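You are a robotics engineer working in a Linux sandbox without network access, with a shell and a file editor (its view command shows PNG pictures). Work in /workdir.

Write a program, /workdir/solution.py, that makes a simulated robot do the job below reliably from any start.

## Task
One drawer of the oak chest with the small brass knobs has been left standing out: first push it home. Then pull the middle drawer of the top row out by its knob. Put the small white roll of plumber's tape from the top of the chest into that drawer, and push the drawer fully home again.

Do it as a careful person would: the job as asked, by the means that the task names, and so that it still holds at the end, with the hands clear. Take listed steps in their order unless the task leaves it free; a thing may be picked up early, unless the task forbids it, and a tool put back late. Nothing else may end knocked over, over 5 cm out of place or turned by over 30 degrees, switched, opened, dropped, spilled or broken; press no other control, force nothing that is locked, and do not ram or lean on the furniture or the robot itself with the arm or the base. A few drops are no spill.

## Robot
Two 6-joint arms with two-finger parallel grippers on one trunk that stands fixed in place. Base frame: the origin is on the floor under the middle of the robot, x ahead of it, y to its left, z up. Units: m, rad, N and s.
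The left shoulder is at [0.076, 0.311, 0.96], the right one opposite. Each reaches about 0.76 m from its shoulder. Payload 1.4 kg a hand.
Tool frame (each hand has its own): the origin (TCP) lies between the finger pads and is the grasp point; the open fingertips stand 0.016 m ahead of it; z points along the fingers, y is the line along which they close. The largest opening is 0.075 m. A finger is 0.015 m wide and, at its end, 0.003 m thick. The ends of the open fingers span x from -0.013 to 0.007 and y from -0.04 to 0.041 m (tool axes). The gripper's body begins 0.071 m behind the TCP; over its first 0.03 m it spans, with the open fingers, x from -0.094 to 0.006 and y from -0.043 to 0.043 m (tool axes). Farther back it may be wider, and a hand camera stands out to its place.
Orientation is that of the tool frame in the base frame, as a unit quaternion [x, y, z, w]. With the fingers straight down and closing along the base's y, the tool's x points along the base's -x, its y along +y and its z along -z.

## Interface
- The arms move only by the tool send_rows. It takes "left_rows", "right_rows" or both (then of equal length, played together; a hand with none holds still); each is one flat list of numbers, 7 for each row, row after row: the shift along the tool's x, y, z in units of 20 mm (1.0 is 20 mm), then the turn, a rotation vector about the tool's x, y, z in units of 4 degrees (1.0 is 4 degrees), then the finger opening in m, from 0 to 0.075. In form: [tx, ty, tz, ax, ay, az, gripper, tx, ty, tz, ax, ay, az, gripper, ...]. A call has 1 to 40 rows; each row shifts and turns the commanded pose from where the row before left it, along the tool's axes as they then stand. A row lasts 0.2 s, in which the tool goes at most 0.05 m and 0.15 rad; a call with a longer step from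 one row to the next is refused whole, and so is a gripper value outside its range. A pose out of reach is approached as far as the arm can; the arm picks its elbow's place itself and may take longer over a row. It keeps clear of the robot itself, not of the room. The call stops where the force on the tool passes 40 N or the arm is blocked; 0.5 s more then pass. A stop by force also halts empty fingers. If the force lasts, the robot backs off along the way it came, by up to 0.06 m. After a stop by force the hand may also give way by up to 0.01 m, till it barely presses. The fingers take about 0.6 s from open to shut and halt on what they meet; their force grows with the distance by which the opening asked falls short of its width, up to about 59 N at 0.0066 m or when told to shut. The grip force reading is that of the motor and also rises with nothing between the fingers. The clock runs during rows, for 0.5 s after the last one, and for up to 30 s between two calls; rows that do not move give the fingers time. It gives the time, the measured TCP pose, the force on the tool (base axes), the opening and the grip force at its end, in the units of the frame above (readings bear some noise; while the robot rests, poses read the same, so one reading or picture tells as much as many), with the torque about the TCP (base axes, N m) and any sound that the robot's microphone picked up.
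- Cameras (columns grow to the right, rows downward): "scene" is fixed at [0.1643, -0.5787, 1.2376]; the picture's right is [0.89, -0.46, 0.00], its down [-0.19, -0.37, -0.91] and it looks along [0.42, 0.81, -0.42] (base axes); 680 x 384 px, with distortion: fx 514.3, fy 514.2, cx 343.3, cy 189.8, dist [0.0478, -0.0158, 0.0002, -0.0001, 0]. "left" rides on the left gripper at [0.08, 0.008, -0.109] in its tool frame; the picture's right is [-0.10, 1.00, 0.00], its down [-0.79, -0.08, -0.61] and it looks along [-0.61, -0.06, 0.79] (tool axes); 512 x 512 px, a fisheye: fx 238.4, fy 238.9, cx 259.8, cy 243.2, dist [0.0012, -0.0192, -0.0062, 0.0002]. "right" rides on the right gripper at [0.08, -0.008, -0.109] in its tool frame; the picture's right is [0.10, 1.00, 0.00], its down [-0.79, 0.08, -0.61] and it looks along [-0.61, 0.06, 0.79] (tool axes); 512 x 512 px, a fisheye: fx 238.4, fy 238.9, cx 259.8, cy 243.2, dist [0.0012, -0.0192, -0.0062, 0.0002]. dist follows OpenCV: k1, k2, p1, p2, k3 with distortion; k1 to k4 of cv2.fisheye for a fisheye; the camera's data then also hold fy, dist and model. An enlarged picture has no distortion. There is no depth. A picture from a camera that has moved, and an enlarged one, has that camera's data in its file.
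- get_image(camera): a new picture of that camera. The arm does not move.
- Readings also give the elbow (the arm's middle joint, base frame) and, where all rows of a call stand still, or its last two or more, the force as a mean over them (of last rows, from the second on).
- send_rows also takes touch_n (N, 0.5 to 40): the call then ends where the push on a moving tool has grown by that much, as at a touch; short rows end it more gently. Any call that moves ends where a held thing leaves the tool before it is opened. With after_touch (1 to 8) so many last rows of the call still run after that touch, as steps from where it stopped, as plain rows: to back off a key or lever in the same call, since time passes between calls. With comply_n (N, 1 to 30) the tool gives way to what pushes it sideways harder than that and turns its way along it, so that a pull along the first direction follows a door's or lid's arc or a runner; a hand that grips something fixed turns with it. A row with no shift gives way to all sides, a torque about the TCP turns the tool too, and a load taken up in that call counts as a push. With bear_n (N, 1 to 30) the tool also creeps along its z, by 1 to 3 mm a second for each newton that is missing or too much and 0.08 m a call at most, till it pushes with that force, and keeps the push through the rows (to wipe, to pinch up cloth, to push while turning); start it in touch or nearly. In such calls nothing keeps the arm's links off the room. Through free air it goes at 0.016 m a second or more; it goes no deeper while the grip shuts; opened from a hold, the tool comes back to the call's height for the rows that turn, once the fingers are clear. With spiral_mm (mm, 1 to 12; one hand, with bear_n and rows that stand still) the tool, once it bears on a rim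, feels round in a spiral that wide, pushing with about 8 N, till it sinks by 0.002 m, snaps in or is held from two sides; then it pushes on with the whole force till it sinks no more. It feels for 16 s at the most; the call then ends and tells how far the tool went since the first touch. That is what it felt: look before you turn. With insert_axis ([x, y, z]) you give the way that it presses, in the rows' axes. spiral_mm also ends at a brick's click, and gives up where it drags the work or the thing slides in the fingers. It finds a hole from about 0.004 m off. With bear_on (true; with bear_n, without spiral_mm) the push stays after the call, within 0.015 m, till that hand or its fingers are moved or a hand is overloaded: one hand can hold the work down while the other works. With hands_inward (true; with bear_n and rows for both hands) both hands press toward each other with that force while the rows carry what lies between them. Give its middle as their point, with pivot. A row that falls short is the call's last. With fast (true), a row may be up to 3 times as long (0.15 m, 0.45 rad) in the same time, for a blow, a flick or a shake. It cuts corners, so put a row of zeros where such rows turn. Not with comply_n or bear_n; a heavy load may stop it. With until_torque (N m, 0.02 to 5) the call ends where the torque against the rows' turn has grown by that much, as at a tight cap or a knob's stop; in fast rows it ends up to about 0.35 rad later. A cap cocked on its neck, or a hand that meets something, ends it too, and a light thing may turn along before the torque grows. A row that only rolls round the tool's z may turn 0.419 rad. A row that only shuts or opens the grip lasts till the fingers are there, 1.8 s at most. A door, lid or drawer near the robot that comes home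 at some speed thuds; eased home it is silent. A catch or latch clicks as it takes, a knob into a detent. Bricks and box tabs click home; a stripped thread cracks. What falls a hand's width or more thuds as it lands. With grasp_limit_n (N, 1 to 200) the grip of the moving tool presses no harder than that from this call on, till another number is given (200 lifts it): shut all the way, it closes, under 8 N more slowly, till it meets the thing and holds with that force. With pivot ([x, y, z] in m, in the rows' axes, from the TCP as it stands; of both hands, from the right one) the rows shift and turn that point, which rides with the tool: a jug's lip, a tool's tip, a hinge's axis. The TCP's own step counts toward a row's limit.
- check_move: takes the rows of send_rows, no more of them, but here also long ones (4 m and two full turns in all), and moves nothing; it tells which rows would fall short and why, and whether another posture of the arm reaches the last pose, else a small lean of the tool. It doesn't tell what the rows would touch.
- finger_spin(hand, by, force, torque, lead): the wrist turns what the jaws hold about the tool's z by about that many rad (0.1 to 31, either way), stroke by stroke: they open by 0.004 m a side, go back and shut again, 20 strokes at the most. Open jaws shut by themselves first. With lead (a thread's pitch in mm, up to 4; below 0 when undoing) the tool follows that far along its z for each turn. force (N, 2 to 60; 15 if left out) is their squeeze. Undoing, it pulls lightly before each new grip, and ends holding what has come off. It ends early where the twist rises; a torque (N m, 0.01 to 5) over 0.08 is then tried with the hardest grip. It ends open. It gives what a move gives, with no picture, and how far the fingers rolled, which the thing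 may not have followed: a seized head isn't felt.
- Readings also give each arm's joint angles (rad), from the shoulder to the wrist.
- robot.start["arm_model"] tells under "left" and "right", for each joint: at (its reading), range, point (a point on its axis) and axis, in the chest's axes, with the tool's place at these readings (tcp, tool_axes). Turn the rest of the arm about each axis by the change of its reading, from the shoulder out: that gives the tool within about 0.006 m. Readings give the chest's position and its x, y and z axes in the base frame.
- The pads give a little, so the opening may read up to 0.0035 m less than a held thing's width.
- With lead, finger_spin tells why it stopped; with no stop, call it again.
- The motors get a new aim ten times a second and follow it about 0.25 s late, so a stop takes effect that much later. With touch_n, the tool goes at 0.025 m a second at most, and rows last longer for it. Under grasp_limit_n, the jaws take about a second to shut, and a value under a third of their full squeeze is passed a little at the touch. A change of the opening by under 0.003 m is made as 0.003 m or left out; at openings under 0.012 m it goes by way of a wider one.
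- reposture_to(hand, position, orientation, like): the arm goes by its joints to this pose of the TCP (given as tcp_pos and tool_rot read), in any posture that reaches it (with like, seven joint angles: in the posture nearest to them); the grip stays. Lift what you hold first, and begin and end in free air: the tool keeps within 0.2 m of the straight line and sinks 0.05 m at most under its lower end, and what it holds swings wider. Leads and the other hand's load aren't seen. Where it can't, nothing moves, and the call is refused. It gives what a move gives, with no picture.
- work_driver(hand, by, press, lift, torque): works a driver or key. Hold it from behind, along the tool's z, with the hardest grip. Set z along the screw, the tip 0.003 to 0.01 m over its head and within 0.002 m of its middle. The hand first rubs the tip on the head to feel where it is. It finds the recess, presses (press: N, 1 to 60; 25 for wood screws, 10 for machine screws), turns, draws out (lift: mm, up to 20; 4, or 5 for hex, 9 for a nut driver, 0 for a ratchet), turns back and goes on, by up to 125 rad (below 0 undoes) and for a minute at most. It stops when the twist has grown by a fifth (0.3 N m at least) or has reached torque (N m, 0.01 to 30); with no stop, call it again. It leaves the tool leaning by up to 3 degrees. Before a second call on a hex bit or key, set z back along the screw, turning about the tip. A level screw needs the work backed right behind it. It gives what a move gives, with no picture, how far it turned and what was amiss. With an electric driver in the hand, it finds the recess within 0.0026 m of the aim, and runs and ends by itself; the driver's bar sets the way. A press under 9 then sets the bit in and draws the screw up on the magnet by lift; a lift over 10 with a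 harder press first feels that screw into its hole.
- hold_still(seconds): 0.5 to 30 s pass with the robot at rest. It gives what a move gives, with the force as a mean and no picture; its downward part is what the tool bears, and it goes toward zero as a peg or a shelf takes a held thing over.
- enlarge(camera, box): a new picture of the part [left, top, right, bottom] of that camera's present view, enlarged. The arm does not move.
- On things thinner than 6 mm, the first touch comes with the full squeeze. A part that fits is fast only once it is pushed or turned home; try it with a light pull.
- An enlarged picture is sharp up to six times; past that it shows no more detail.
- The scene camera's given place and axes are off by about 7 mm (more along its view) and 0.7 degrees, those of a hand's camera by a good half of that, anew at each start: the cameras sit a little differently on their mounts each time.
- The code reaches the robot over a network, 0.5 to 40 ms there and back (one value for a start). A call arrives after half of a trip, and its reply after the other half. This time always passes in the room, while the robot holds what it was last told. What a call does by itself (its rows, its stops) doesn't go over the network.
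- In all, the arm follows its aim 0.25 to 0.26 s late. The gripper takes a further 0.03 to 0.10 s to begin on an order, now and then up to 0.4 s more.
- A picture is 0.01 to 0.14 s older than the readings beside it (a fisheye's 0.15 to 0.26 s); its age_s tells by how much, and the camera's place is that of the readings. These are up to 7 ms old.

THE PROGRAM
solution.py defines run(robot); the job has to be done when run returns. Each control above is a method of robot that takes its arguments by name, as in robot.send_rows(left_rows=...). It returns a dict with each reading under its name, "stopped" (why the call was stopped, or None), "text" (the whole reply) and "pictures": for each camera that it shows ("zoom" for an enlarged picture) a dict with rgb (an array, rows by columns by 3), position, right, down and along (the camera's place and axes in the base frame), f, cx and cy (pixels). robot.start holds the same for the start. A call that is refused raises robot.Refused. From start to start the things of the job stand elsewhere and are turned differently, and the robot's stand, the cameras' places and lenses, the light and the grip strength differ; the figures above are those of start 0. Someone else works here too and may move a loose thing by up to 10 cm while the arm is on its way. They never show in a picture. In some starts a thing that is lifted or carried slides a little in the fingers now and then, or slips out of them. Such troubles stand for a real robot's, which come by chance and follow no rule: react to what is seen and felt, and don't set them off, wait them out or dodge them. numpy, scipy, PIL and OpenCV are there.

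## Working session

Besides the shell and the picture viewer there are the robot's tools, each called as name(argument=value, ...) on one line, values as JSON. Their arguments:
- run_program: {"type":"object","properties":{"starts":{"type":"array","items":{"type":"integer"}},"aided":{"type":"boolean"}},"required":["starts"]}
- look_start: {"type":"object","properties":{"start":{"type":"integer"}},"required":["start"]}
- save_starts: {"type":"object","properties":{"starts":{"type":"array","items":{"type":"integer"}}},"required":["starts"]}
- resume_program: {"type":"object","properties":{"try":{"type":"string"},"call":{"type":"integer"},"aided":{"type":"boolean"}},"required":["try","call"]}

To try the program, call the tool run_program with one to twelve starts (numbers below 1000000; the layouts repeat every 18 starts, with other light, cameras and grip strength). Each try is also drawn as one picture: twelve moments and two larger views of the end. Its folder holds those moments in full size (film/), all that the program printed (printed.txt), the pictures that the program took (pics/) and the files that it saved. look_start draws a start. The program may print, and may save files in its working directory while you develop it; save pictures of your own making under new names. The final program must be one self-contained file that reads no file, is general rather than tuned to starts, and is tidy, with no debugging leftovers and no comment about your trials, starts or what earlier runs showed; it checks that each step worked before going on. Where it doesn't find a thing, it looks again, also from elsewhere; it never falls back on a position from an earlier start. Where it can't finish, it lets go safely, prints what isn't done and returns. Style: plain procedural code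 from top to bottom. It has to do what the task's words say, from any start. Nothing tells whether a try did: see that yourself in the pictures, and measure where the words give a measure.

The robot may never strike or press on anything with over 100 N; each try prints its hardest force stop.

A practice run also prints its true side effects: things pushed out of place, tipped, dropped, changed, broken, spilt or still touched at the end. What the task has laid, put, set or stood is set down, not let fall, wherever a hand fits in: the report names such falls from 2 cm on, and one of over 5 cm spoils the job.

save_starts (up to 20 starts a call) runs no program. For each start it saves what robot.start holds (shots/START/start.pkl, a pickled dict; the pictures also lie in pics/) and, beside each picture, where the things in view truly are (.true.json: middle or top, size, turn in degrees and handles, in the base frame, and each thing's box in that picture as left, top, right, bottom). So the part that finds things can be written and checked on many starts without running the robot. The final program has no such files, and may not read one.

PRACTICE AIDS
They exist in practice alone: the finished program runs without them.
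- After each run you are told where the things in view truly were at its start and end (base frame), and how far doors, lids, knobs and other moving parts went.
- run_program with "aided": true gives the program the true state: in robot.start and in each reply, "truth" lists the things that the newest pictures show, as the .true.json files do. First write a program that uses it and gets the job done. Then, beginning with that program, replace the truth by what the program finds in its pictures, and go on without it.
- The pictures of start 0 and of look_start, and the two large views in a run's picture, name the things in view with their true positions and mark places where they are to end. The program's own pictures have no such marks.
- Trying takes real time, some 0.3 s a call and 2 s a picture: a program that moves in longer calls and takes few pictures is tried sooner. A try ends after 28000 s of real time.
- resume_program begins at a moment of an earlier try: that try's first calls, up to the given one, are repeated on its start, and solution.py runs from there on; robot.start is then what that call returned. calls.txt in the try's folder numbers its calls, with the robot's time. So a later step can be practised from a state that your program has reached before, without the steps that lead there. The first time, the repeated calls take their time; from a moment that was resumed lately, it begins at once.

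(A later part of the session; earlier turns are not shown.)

View /workdir/dev/sc0.png

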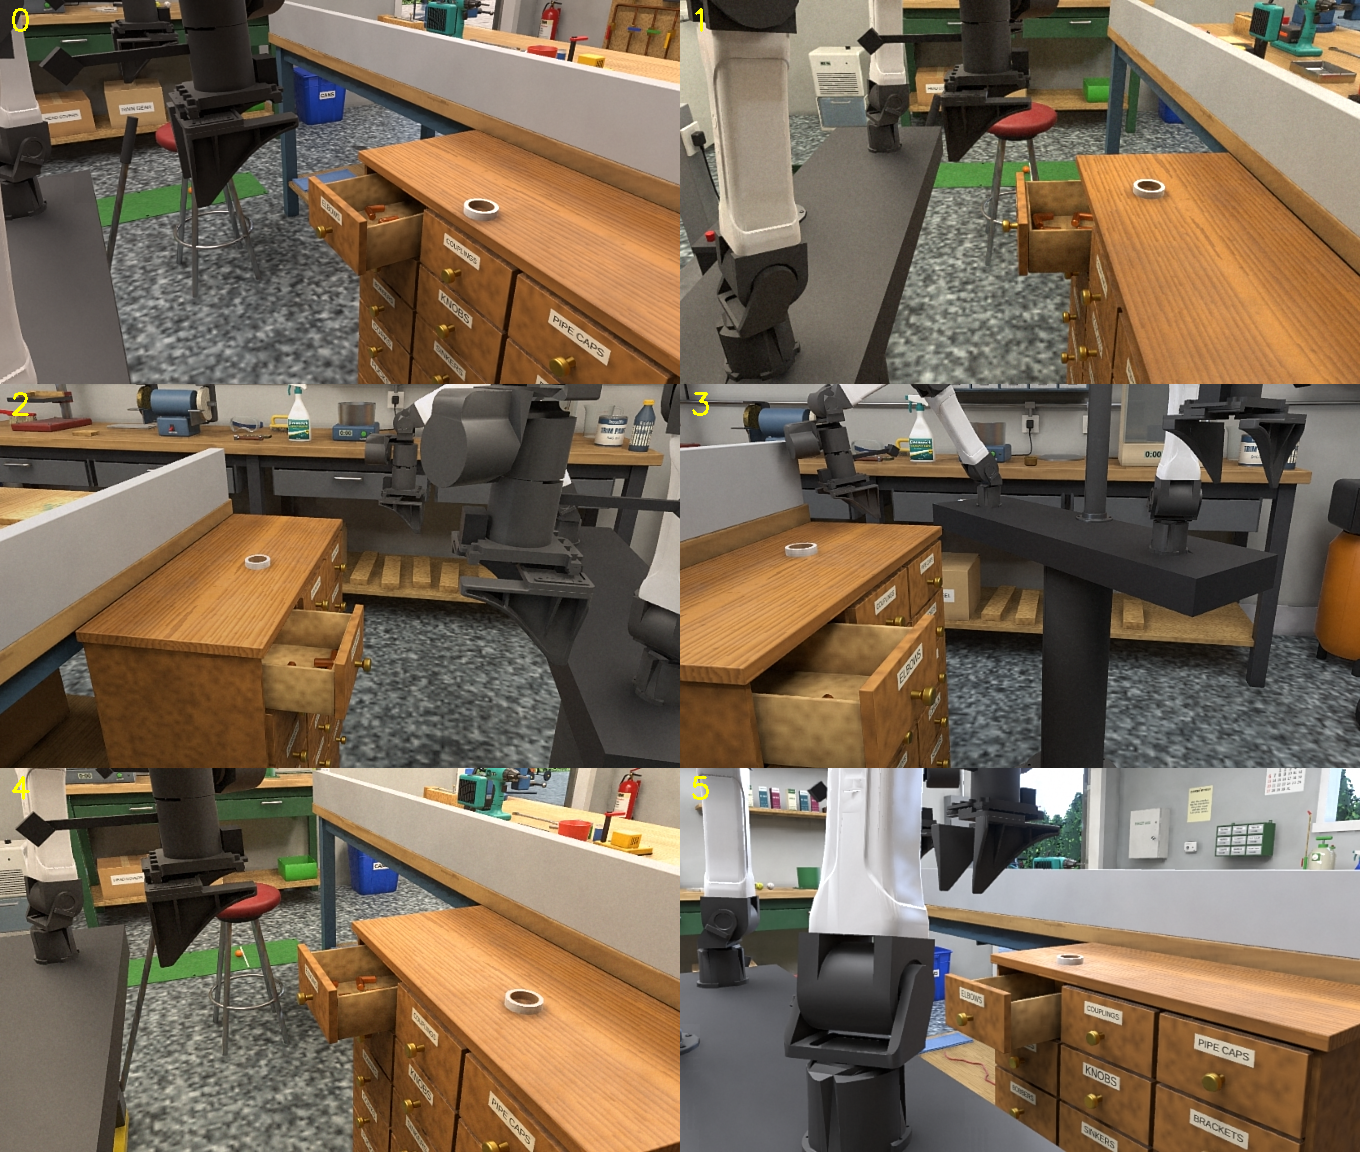

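View /workdir/dev/sc1.png

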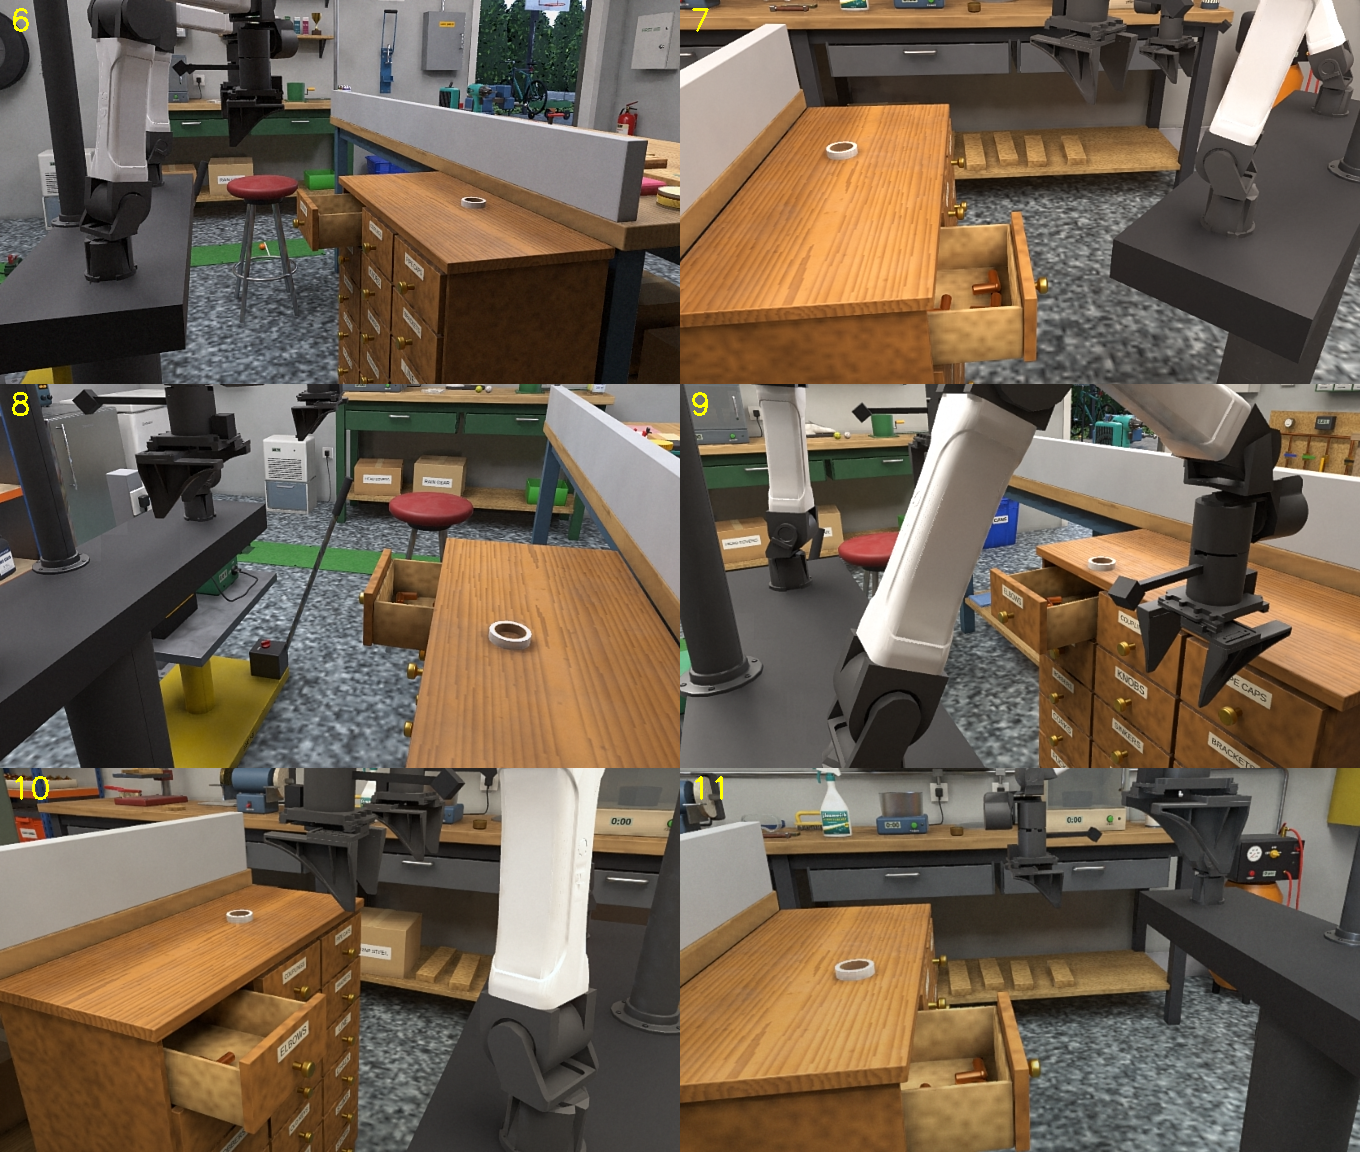

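View /workdir/dev/sc2.png

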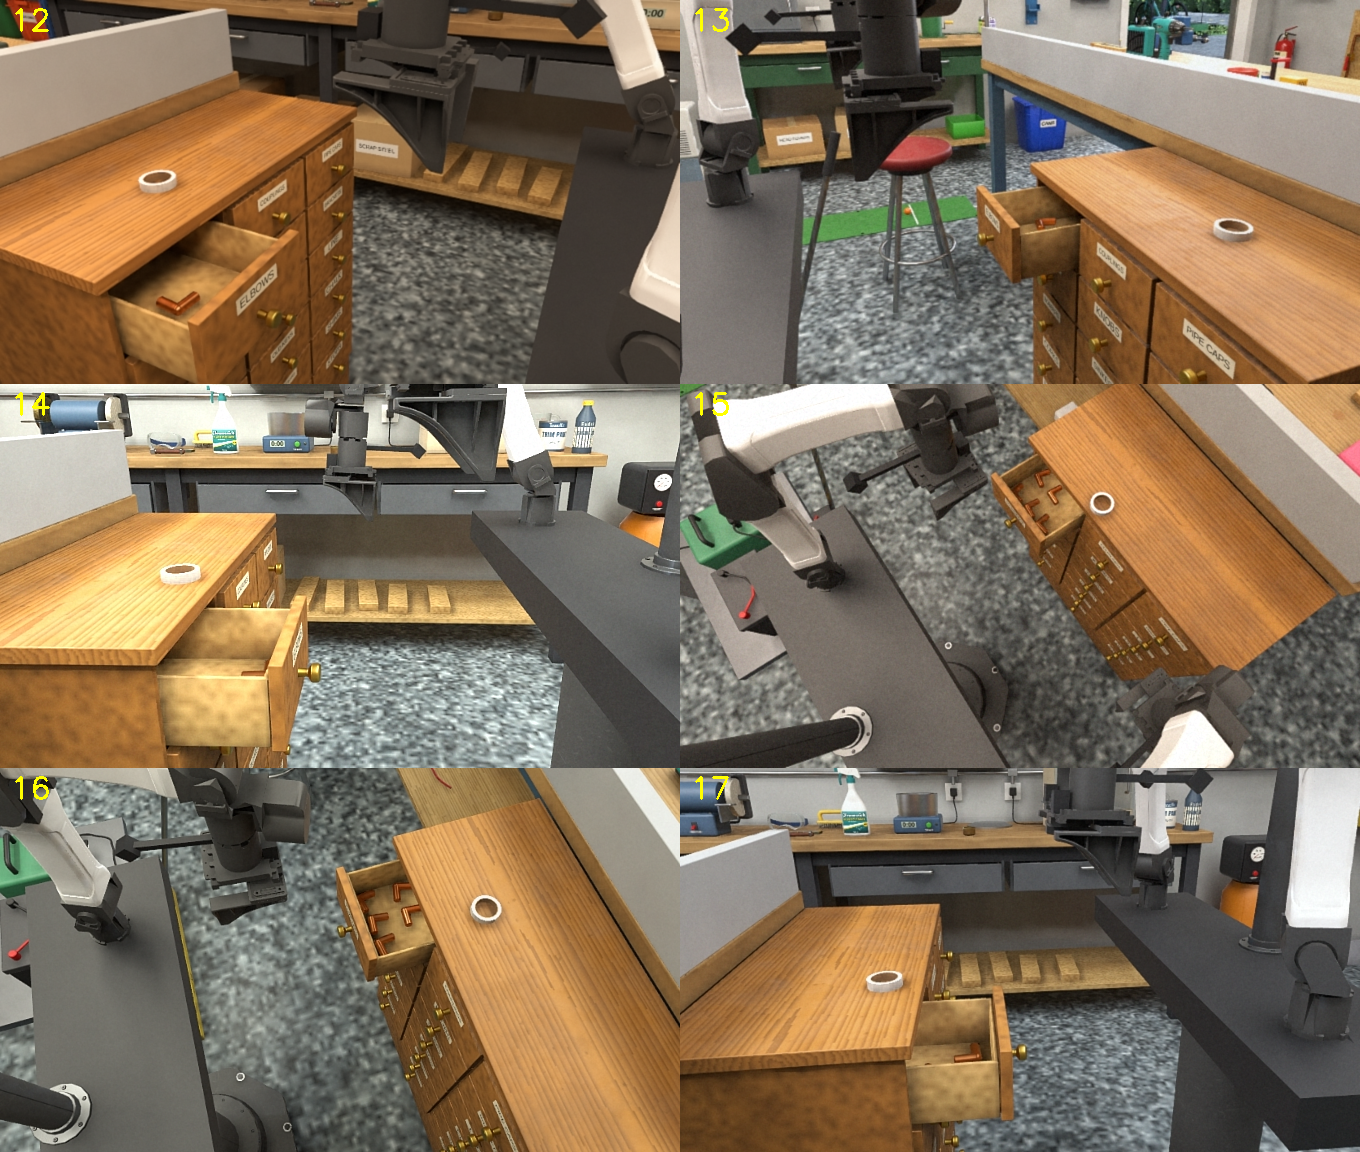

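```bash
cd /workdir; python3 -c "
import pickle,json,numpy as np,cv2
ims=[]
for s in [1,2,3,7,9,10]:
    d=pickle.load(open(f'shots/{s}/start.pkl','rb'))
    for c in ['left','right']:
        im=d['pictures'][c]['rgb'][::-1,::-1,::-1].copy()
        cv2.putText(im,str(s)+c,(10,30),0,1,(0,255,255),2)
        ims.append(im)
cv2.imwrite(f'dev/h.png',np.vstack([np.hstack(ims[i*4:i*4+4]) for i in range(3)]))
from scipy.spatial.transform import Rotation as R
for s in range(18):
    d=pickle.load(open(f'shots/{s}/start.pkl','rb'))
    for c in ['left','right']:
        p=d['pictures'][c]; Rm=R.from_quat(d[c+'_tool_rot']).as_matrix()
        print(s,c,np.round(Rm.T@(p['position']-d[c+'_tcp_pos']),4),np.round(Rm.T@p['along'],3),np.round(Rm.T@p['right'],3),p['f'],p['cx'],p['cy'],p.get('model'),p['rgb'].shape,d[c+'_joint angles'])
    p=d['pictures']['scene'];print('     ',p['f'],p.get('model'),p['rgb'].shape, list(d['pictures']))
"
```

```text
0 left [ 0.0811  0.0076 -0.1095] [-0.611 -0.06   0.79 ] [-0.098  0.995 -0.   ] 238.4 259.8 243.2 fisheye (512, 512, 3) [-0.613, 0.086, 0.0, 1.55, 1.499, 1.581, -0.611]
0 right [ 0.0814 -0.0069 -0.1087] [-0.61   0.06   0.791] [ 0.097  0.995 -0.   ] 238.4 259.8 243.2 fisheye (512, 512, 3) [0.709, 0.183, 0.0, 1.429, 1.529, 1.576, 0.703]
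      514.3 radial (384, 680, 3) ['scene', 'right', 'left']
1 left [ 0.081   0.0075 -0.1098] [-0.61 -0.06  0.79] [-0.098  0.995  0.   ] 238.4 259.8 243.2 fisheye (512, 512, 3) [-0.583, 0.089, 0.0, 1.552, 1.494, 1.581, -0.581]
1 right [ 0.0815 -0.0073 -0.1086] [-0.609  0.058  0.791] [0.096 0.995 0.001] 238.4 259.8 243.2 fisheye (512, 512, 3) [0.689, 0.14, 0.0, 1.48, 1.52, 1.576, 0.686]
      514.3 radial (384, 680, 3) ['scene', 'right', 'left']
2 left [ 0.081   0.0074 -0.1097] [-0.609 -0.061  0.791] [-0.098  0.995  0.001] 238.4 259.8 243.2 fisheye (512, 512, 3) [-0.62, 0.084, 0.0, 1.545, 1.508, 1.578, -0.616]
2 right [ 0.0818 -0.007  -0.1086] [-0.609  0.059  0.791] [0.098 0.995 0.001] 238.4 259.8 243.2 fisheye (512, 512, 3) [-0.005, 0.466, 0.0, 1.63, 1.044, 1.576, -0.005]
      514.3 radial (384, 680, 3) ['scene', 'right', 'left']
3 left [ 0.0809  0.0078 -0.1097] [-0.609 -0.062  0.791] [-0.098  0.995  0.002] 238.4 259.8 243.2 fisheye (512, 512, 3) [-0.82, 0.049, 0.0, 1.574, 1.501, 1.583, -0.817]
3 right [ 0.0817 -0.0072 -0.1086] [-0.61   0.059  0.79 ] [ 0.097  0.995 -0.   ] 238.4 259.8 243.2 fisheye (512, 512, 3) [0.005, 0.464, 0.0, 1.634, 1.038, 1.562, -0.007]
      514.3 radial (384, 680, 3) ['scene', 'right', 'left']
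4 left [ 0.0811  0.0078 -0.1098] [-0.61  -0.061  0.79 ] [-0.099  0.995  0.   ] 238.4 259.8 243.2 fisheye (512, 512, 3) [-0.585, 0.091, 0.0, 1.545, 1.499, 1.583, -0.581]
4 right [ 0.0817 -0.0072 -0.1085] [-0.61   0.059  0.79 ] [0.097 0.995 0.001] 238.4 259.8 243.2 fisheye (512, 512, 3) [0.675, 0.11, 0.0, 1.513, 1.515, 1.576, 0.672]
      514.3 radial (384, 680, 3) ['scene', 'right', 'left']
5 left [ 0.0811  0.0074 -0.1096] [-0.609 -0.061  0.791] [-0.097  0.995  0.002] 238.4 259.8 243.2 fisheye (512, 512, 3) [0.421, 0.075, 0.0, 1.553, 1.513, 1.56, 0.414]
5 right [ 0.0815 -0.0072 -0.1082] [-0.61   0.058  0.79 ] [0.096 0.995 0.001] 238.4 259.8 243.2 fisheye (512, 512, 3) [0.693, 0.148, 0.0, 1.468, 1.522, 1.574, 0.691]
      514.3 radial (384, 680, 3) ['scene', 'right', 'left']
6 left [ 0.0812  0.0076 -0.1098] [-0.608 -0.059  0.792] [-0.098  0.995 -0.001] 238.4 259.8 243.2 fisheye (512, 512, 3) [-0.607, 0.103, 0.0, 1.529, 1.504, 1.58, -0.606]
6 right [ 0.0813 -0.0072 -0.1085] [-0.608  0.06   0.792] [ 0.097  0.995 -0.001] 238.4 259.8 243.2 fisheye (512, 512, 3) [0.717, 0.202, 0.0, 1.408, 1.531, 1.574, 0.712]
      514.3 radial (384, 680, 3) ['scene', 'right', 'left']
7 left [ 0.0812  0.0075 -0.1097] [-0.609 -0.064  0.791] [-0.101  0.995  0.003] 238.4 259.8 243.2 fisheye (512, 512, 3) [-0.138, -0.113, 0.0, 1.744, 1.52, 1.562, -0.148]
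7 right [ 0.0815 -0.007  -0.1086] [-0.608  0.058  0.792] [0.095 0.995 0.   ] 238.4 259.8 243.2 fisheye (512, 512, 3) [-0.005, 0.468, 0.0, 1.628, 1.04, 1.564, -0.005]
      514.3 radial (384, 680, 3) ['scene', 'right', 'left']
8 left [ 0.0815  0.007  -0.1094] [-0.61  -0.058  0.791] [-0.096  0.995 -0.001] 238.4 259.8 243.2 fisheye (512, 512, 3) [-0.602, 0.101, 0.0, 1.538, 1.497, 1.583, -0.595]
8 right [ 0.0814 -0.007  -0.1087] [-0.608  0.06   0.792] [ 0.097  0.995 -0.001] 238.4 259.8 243.2 fisheye (512, 512, 3) [0.698, 0.162, 0.0, 1.45, 1.524, 1.574, 0.698]
      514.3 radial (384, 680, 3) ['scene', 'right', 'left']
9 left [ 0.081   0.0076 -0.1094] [-0.609 -0.061  0.791] [-0.097  0.995  0.002] 238.4 259.8 243.2 fisheye (512, 512, 3) [0.415, 0.068, 0.0, 1.559, 1.511, 1.576, 0.412]
9 right [ 0.0817 -0.0072 -0.1087] [-0.61   0.059  0.791] [0.099 0.995 0.001] 238.4 259.8 243.2 fisheye (512, 512, 3) [0.005, 0.468, 0.0, 1.63, 1.049, 1.578, -0.003]
      514.3 radial (384, 680, 3) ['scene', 'right', 'left']
10 left [ 0.081   0.0072 -0.1098] [-0.61 -0.06  0.79] [-0.097  0.995  0.   ] 238.4 259.8 243.2 fisheye (512, 512, 3) [0.457, 0.148, 0.0, 1.471, 1.525, 1.564, 0.457]
10 right [ 0.0816 -0.0072 -0.1086] [-0.609  0.059  0.791] [0.099 0.995 0.001] 238.4 259.8 243.2 fisheye (512, 512, 3) [0.49, 0.197, 0.0, 1.414, 1.531, 1.576, 0.485]
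      514.3 radial (384, 680, 3) ['scene', 'right', 'left']
11 left [ 0.0807  0.0073 -0.1095] [-0.61  -0.061  0.79 ] [-0.098  0.995  0.001] 238.4 259.8 243.2 fisheye (512, 512, 3) [0.489, 0.194, 0.0, 1.415, 1.529, 1.562, 0.485]
11 right [ 0.0814 -0.0072 -0.1086] [-0.609  0.058  0.791] [0.098 0.995 0.002] 238.4 259.8 243.2 fisheye (512, 512, 3) [-0.003, 0.466, 0.0, 1.628, 1.042, 1.578, -0.005]
      514.3 radial (384, 680, 3) ['scene', 'right', 'left']
12 left [ 0.0841  0.0079 -0.1072] [-0.609 -0.06   0.791] [-0.098  0.995  0.001] 238.4 259.8 243.2 fisheye (512, 512, 3) [0.407, 0.056, 0.0, 1.574, 1.522, 1.564, 0.403]
12 right [ 0.0817 -0.0067 -0.1083] [-0.611  0.057  0.789] [0.096 0.995 0.002] 238.4 259.8 243.2 fisheye (512, 512, 3) [-0.002, 0.466, 0.0, 1.628, 1.04, 1.578, -0.005]
      514.3 radial (384, 680, 3) ['scene', 'right', 'left']
13 left [ 0.0809  0.0074 -0.1097] [-0.611 -0.06   0.79 ] [-0.097  0.995  0.001] 238.4 259.8 243.2 fisheye (512, 512, 3) [-0.583, 0.093, 0.0, 1.536, 1.508, 1.578, -0.579]
13 right [ 0.0815 -0.0071 -0.1083] [-0.61   0.058  0.79 ] [0.096 0.995 0.001] 238.4 259.8 243.2 fisheye (512, 512, 3) [0.717, 0.201, 0.0, 1.408, 1.527, 1.573, 0.714]
      514.3 radial (384, 680, 3) ['scene', 'right', 'left']
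14 left [ 0.081   0.0074 -0.1097] [-0.609 -0.059  0.791] [-0.097  0.995 -0.001] 238.4 259.8 243.2 fisheye (512, 512, 3) [0.422, 0.079, 0.0, 1.546, 1.513, 1.576, 0.419]
14 right [ 0.0815 -0.0073 -0.1086] [-0.609  0.062  0.791] [ 0.097  0.995 -0.003] 238.4 259.8 243.2 fisheye (512, 512, 3) [0.005, 0.468, 0.0, 1.632, 1.056, 1.578, -0.005]
      514.3 radial (384, 680, 3) ['scene', 'right', 'left']
15 left [ 0.0809  0.0077 -0.1098] [-0.611 -0.061  0.79 ] [-0.1    0.995 -0.   ] 238.4 259.8 243.2 fisheye (512, 512, 3) [0.199, 0.134, 0.0, 1.485, 1.515, 1.567, 0.199]
15 right [ 0.0813 -0.0075 -0.1086] [-0.61   0.061  0.79 ] [ 0.097  0.995 -0.002] 238.4 259.8 243.2 fisheye (512, 512, 3) [0.003, 0.468, 0.0, 1.628, 1.042, 1.578, -0.005]
      391.6 radial (384, 680, 3) ['scene', 'right', 'left']
16 left [ 0.0811  0.0072 -0.1095] [-0.609 -0.058  0.791] [-0.096  0.995 -0.001] 238.4 259.8 243.2 fisheye (512, 512, 3) [0.398, 0.042, 0.0, 1.587, 1.51, 1.564, 0.398]
16 right [ 0.0816 -0.0069 -0.1088] [-0.608  0.06   0.792] [0.099 0.995 0.001] 238.4 259.8 243.2 fisheye (512, 512, 3) [-0.005, 0.466, 0.0, 1.63, 1.044, 1.578, -0.003]
      514.3 radial (384, 680, 3) ['scene', 'right', 'left']
17 left [ 0.081   0.0071 -0.1096] [-0.608 -0.058  0.792] [-0.097  0.995 -0.002] 238.4 259.8 243.2 fisheye (512, 512, 3) [0.426, 0.086, 0.0, 1.541, 1.515, 1.58, 0.422]
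17 right [ 0.0815 -0.0069 -0.1088] [-0.608  0.06   0.792] [ 0.097  0.995 -0.001] 238.4 259.8 243.2 fisheye (512, 512, 3) [0.73, 0.223, 0.0, 1.386, 1.529, 1.564, 0.726]
      514.3 radial (384, 680, 3) ['scene', 'right', 'left']
```

View /workdir/dev/h.png

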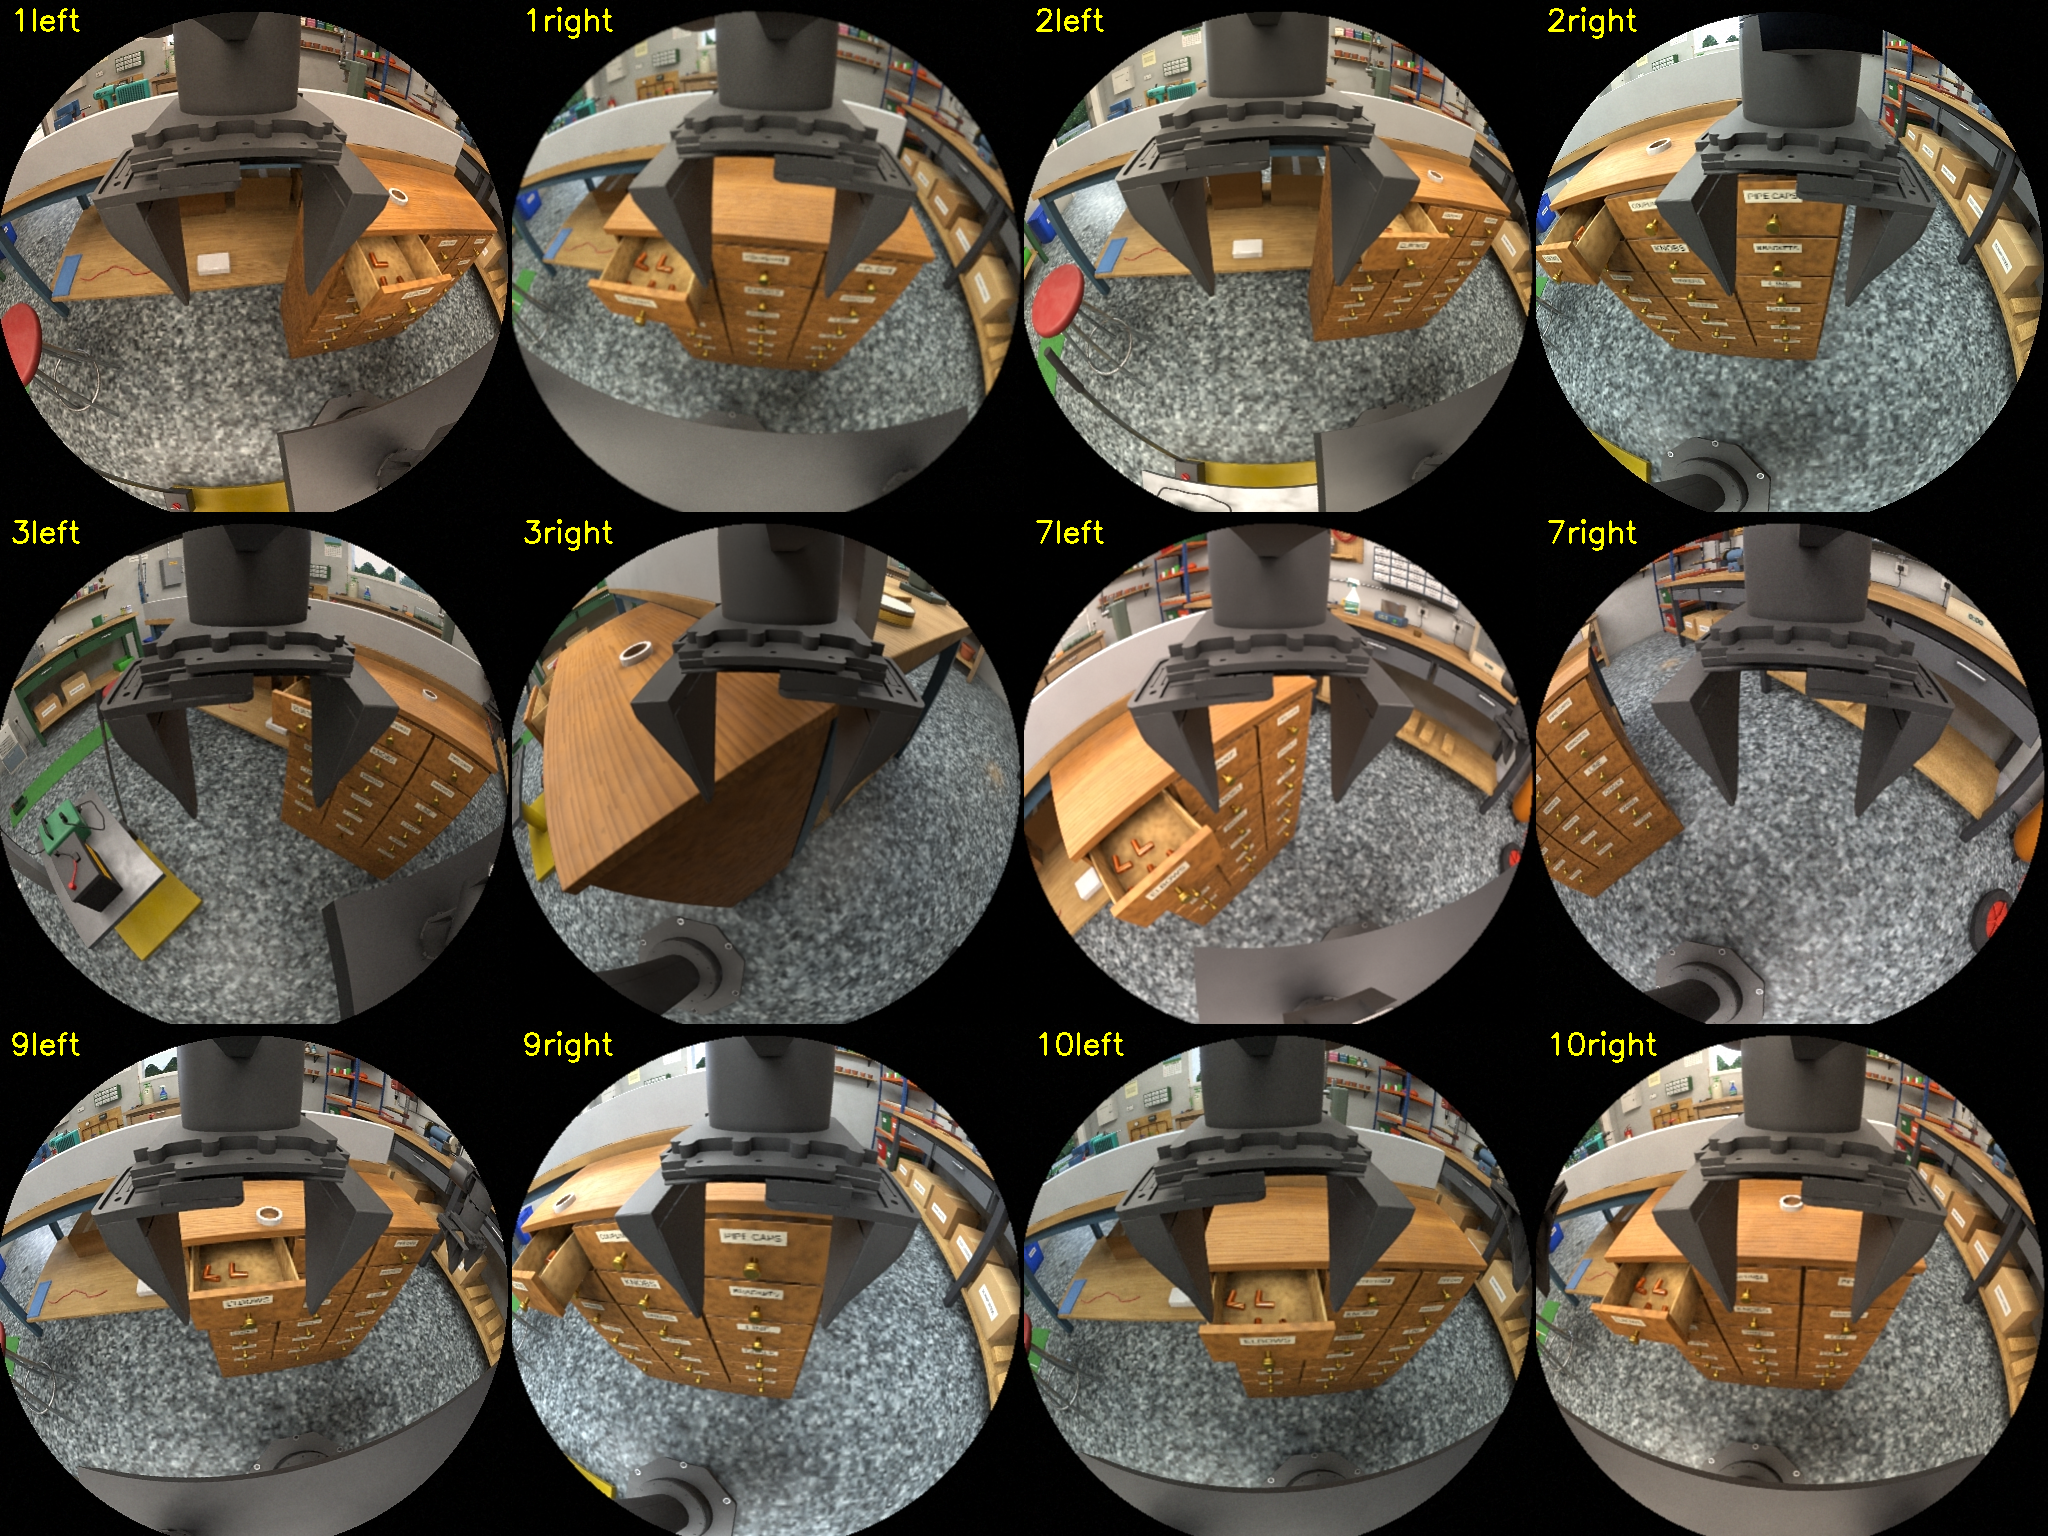

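save_starts(starts=[18,19,20,21,22,23,24,25,26,27,28,29,30,31,32,33,34,35])

```text
shots/18: start.pkl, pics/000_scene.true.json, pics/000_right.true.json, pics/000_left.true.json
shots/19: start.pkl, pics/000_scene.true.json, pics/000_right.true.json, pics/000_left.true.json
shots/20: start.pkl, pics/000_scene.true.json, pics/000_right.true.json, pics/000_left.true.json
shots/21: start.pkl, pics/000_scene.true.json, pics/000_right.true.json, pics/000_left.true.json
shots/22: start.pkl, pics/000_scene.true.json, pics/000_right.true.json, pics/000_left.true.json
shots/23: start.pkl, pics/000_scene.true.json, pics/000_right.true.json, pics/000_left.true.json
shots/24: start.pkl, pics/000_scene.true.json, pics/000_right.true.json, pics/000_left.true.json
shots/25: start.pkl, pics/000_scene.true.json, pics/000_right.true.json, pics/000_left.true.json
shots/26: start.pkl, pics/000_scene.true.json, pics/000_right.true.json, pics/000_left.true.json
shots/27: start.pkl, pics/000_scene.true.json, pics/000_right.true.json, pics/000_left.true.json
shots/28: start.pkl, pics/000_scene.true.json, pics/000_right.true.json, pics/000_left.true.json
shots/29: start.pkl, pics/000_scene.true.json, pics/000_right.true.json, pics/000_left.true.json
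shots/30: start.pkl, pics/000_scene.true.json, pics/000_right.true.json, pics/000_left.true.json
shots/31: start.pkl, pics/000_scene.true.json, pics/000_right.true.json, pics/000_left.true.json
shots/32: start.pkl, pics/000_scene.true.json, pics/000_right.true.json, pics/000_left.true.json
shots/33: start.pkl, pics/000_scene.true.json, pics/000_right.true.json, pics/000_left.true.json
shots/34: start.pkl, pics/000_scene.true.json, pics/000_right.true.json, pics/000_left.true.json
shots/35: start.pkl, pics/000_scene.true.json, pics/000_right.true.json, pics/000_left.true.json
```

```bash
cd /workdir; cat > solution.py <<'EOF'
import numpy as np, pickle, time
def run(robot):
    out={}
    r=robot.send_rows(left_rows=[0,0,-0.5,0,0,0,0.075]*2)
    print(r.keys()); print(r['text']); print(r['pictures'].keys())
    r=robot.check_move(left_rows=[0,0,30,0,0,0,0.075]+[0,0,-30,0,0,0,0.075])
    print(r)
    r=robot.get_image(camera='scene'); print(r.keys(), r['text']); out['scene']=r
    for i,b in enumerate([[150,200,350,384],[280,260,340,320],[150,160,220,220],[0,100,340,300]]):
        r=robot.enlarge(camera='scene',box=b); out[f'z{i}']=r
        print(r['text'],{k:(v if k!='rgb' else v.shape) for k,v in r['pictures']['zoom'].items()})
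    r=robot.enlarge(camera='right',box=[156,150,356,350]); out['zr']=r
    print(r['text'],{k:(v if k!='rgb' else v.shape) for k,v in r['pictures']['zoom'].items()})
    r=robot.enlarge(camera='right',box=[56,50,456,450]); out['zr2']=r
    print(r['text'],{k:(v if k!='rgb' else v.shape) for k,v in r['pictures']['zoom'].items()})
    r=robot.send_rows(left_rows=[0,0,0,0,0,0,0.0],right_rows=[0,0,0,0,0,0,0.0]); print(r['text'])
    out['r']=robot.get_image(camera='right')
    out['l']=robot.get_image(camera='left')
    print(out['l'].get('truth'))
    pickle.dump(out,open('out.pkl','wb'))
EOF
```

```text
(no output)
```

run_program(starts=[14], aided=true)

```text
start 14: the program ran to its end; ended at 2 s after 12 calls; force stops 0; side effects: none; picture: runs/003_start14/film.png
truly, at the start (base frame, m): elbows drawer middle [0.589, 0.167, 0.765], slid to 0.12 (shut 0.0, open 0.2); couplings drawer middle [0.709, -0.05, 0.765], slid to 0.0 (shut 0.0, open 0.2); thread tape middle [0.656, 0.073, 0.866], turned 30.0 degrees; pipe caps drawer middle [0.709, -0.267, 0.765], slid to 0.0 (shut 0.0, open 0.2); copper elbow middle [0.543, 0.122, 0.744], turned -84.0 degrees; brackets drawer middle [0.709, -0.267, 0.655], slid to 0.0 (shut 0.0, open 0.2); copper elbow middle [0.617, 0.172, 0.744], turned -95.0 degrees; copper elbow middle [0.617, 0.231, 0.744], turned -105.0 degrees
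truly, at the end (base frame, m): elbows drawer middle [0.589, 0.167, 0.765], slid to 0.12 (shut 0.0, open 0.2); couplings drawer middle [0.709, -0.05, 0.765], slid to 0.0 (shut 0.0, open 0.2); thread tape middle [0.656, 0.073, 0.866], turned 30.0 degrees; pipe caps drawer middle [0.709, -0.267, 0.765], slid to 0.0 (shut 0.0, open 0.2); brackets drawer middle [0.709, -0.267, 0.655], slid to 0.0 (shut 0.0, open 0.2); copper elbow middle [0.543, 0.122, 0.744], turned -84.0 degrees; copper elbow middle [0.617, 0.231, 0.744], turned -105.0 degrees
truly, parts that move: elbows drawer slides from 0 (shut) to 200 (open) mm: 120 at the start, 120 to 120 on the way, 120 at the end; couplings drawer slides from 0 (shut) to 200 (open) mm: 0 at the start, 0 to 0 on the way, 0 at the end; pipe caps drawer slides from 0 (shut) to 200 (open) mm: 0 at the start, 0 to 0 on the way, 0 at the end; brackets drawer slides from 0 (shut) to 200 (open) mm: 0 at the start, 0 to 0 on the way, 0 at the end
0617, -0.7997]), 'f': 529.9, 'cx': 267.0, 'cy': 235.9, 'age_s': 0.212, 'rgb': (512, 512, 3)}
0.50 times; it has an f, cx and cy of its own {'position': array([ 0.3135, -0.3069,  0.9939]), 'right': array([-0.1081,  0.9941, -0.0041]), 'down': array([0.7947, 0.0889, 0.6003]), 'along': array([ 0.5972,  0.0617, -0.7997]), 'f': 119.4, 'cx': 255.8, 'cy': 255.8, 'age_s': 0.222, 'rgb': (512, 512, 3)}
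time_s: 1.9
left_tcp_pos: [0.28, 0.183, 1.0331]
left_tool_rot: [0.002, 1.0, 0.002, 0.003]
left_contact_force: [-2.5, 0.3, -2.3]
left_mean force: [-2.7, 1.12, -2.33]
left_wrist_torque: [0.02, -0.04, 0.05]
left_gripper_width: 0.0
left_gripper_force: 42.5
left_joint angles: [0.421, 0.079, 0.0, 1.531, 1.529, 1.576, 0.419]
left_elbow: [0.0971, 0.283, 1.2231]
right_tcp_pos: [0.3934, -0.2997, 0.8841]
right_tool_rot: [-0.005, 1.0, -0.004, -0.007]
right_contact_force: [-0.2, 0.7, 0.2]
right_mean force: [-0.1, -0.07, 0.26]
right_wrist_torque: [-0.03, 0.01, 0.0]
right_gripper_width: 0.0
right_gripper_force: 41.9
right_joint angles: [0.005, 0.468, 0.0, 1.632, 1.056, 1.578, -0.005]
right_elbow: [0.199, -0.299, 1.1959]
left joints allow a turn about the tool's z of: [2.618, -1.571]
right joints allow a turn about the tool's z of: [2.094, -2.094]
chest position: [0.0, 0.0001, 0.9599]
chest axes: [[1.0, 0.0, 0.0], [0.0, 1.0, 0.0], [0.0, 0.0, 1.0]]
[{'name': 'elbows drawer', 'centre': [0.589, 0.167, 0.765], 'handles': [[0.461, 0.167, 0.768]], 'moves': 'slides', 'axis': [-1.0, 0.0, 0.0], 'now': 0.12, 'shut_open': [0.0, 0.2]}, {'name': 'couplings drawer', 'centre': [0.709, -0.05, 0.765], 'handles': [[0.581, -0.05, 0.768]], 'moves': 'slides', 'axis': [-1.0, 0.0, 0.0], 'now': 0.0, 'shut_open': [0.0, 0.2]}, {'name': 'thread tape', 'centre': [0.656, 0.073, 0.866], 'size': [0.052, 0.052, 0.013], 'yaw': 30.0, 'tilt': 0, 'foot_top_z': [0.86, 0.873]}, {'name': 'pipe caps drawer', 'centre': [0.709, -0.267, 0.765], 'handles': [[0.581, -0.267, 0.768]], 'moves': 'slides', 'axis': [-1.0, 0.0, 0.0], 'now': 0.0, 'shut_open': [0.0, 0.2]}, {'name': 'brackets drawer', 'centre': [0.709, -0.267, 0.655], 'handles': [[0.581, -0.267, 0.658]], 'moves': 'slides', 'axis': [-1.0, 0.0, 0.0], 'now': 0.0, 'shut_open':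 [0.0, 0.2]}, {'name': 'copper elbow', 'centre': [0.543, 0.122, 0.744], 'size': [0.043, 0.043, 0.015], 'yaw': -84.0, 'tilt': 0, 'foot_top_z': [0.736, 0.751]}, {'name': 'copper elbow', 'centre': [0.617, 0.231, 0.744], 'size': [0.043, 0.043, 0.015], 'yaw': -105.0, 'tilt': 0, 'foot_top_z': [0.736, 0.751]}]
```

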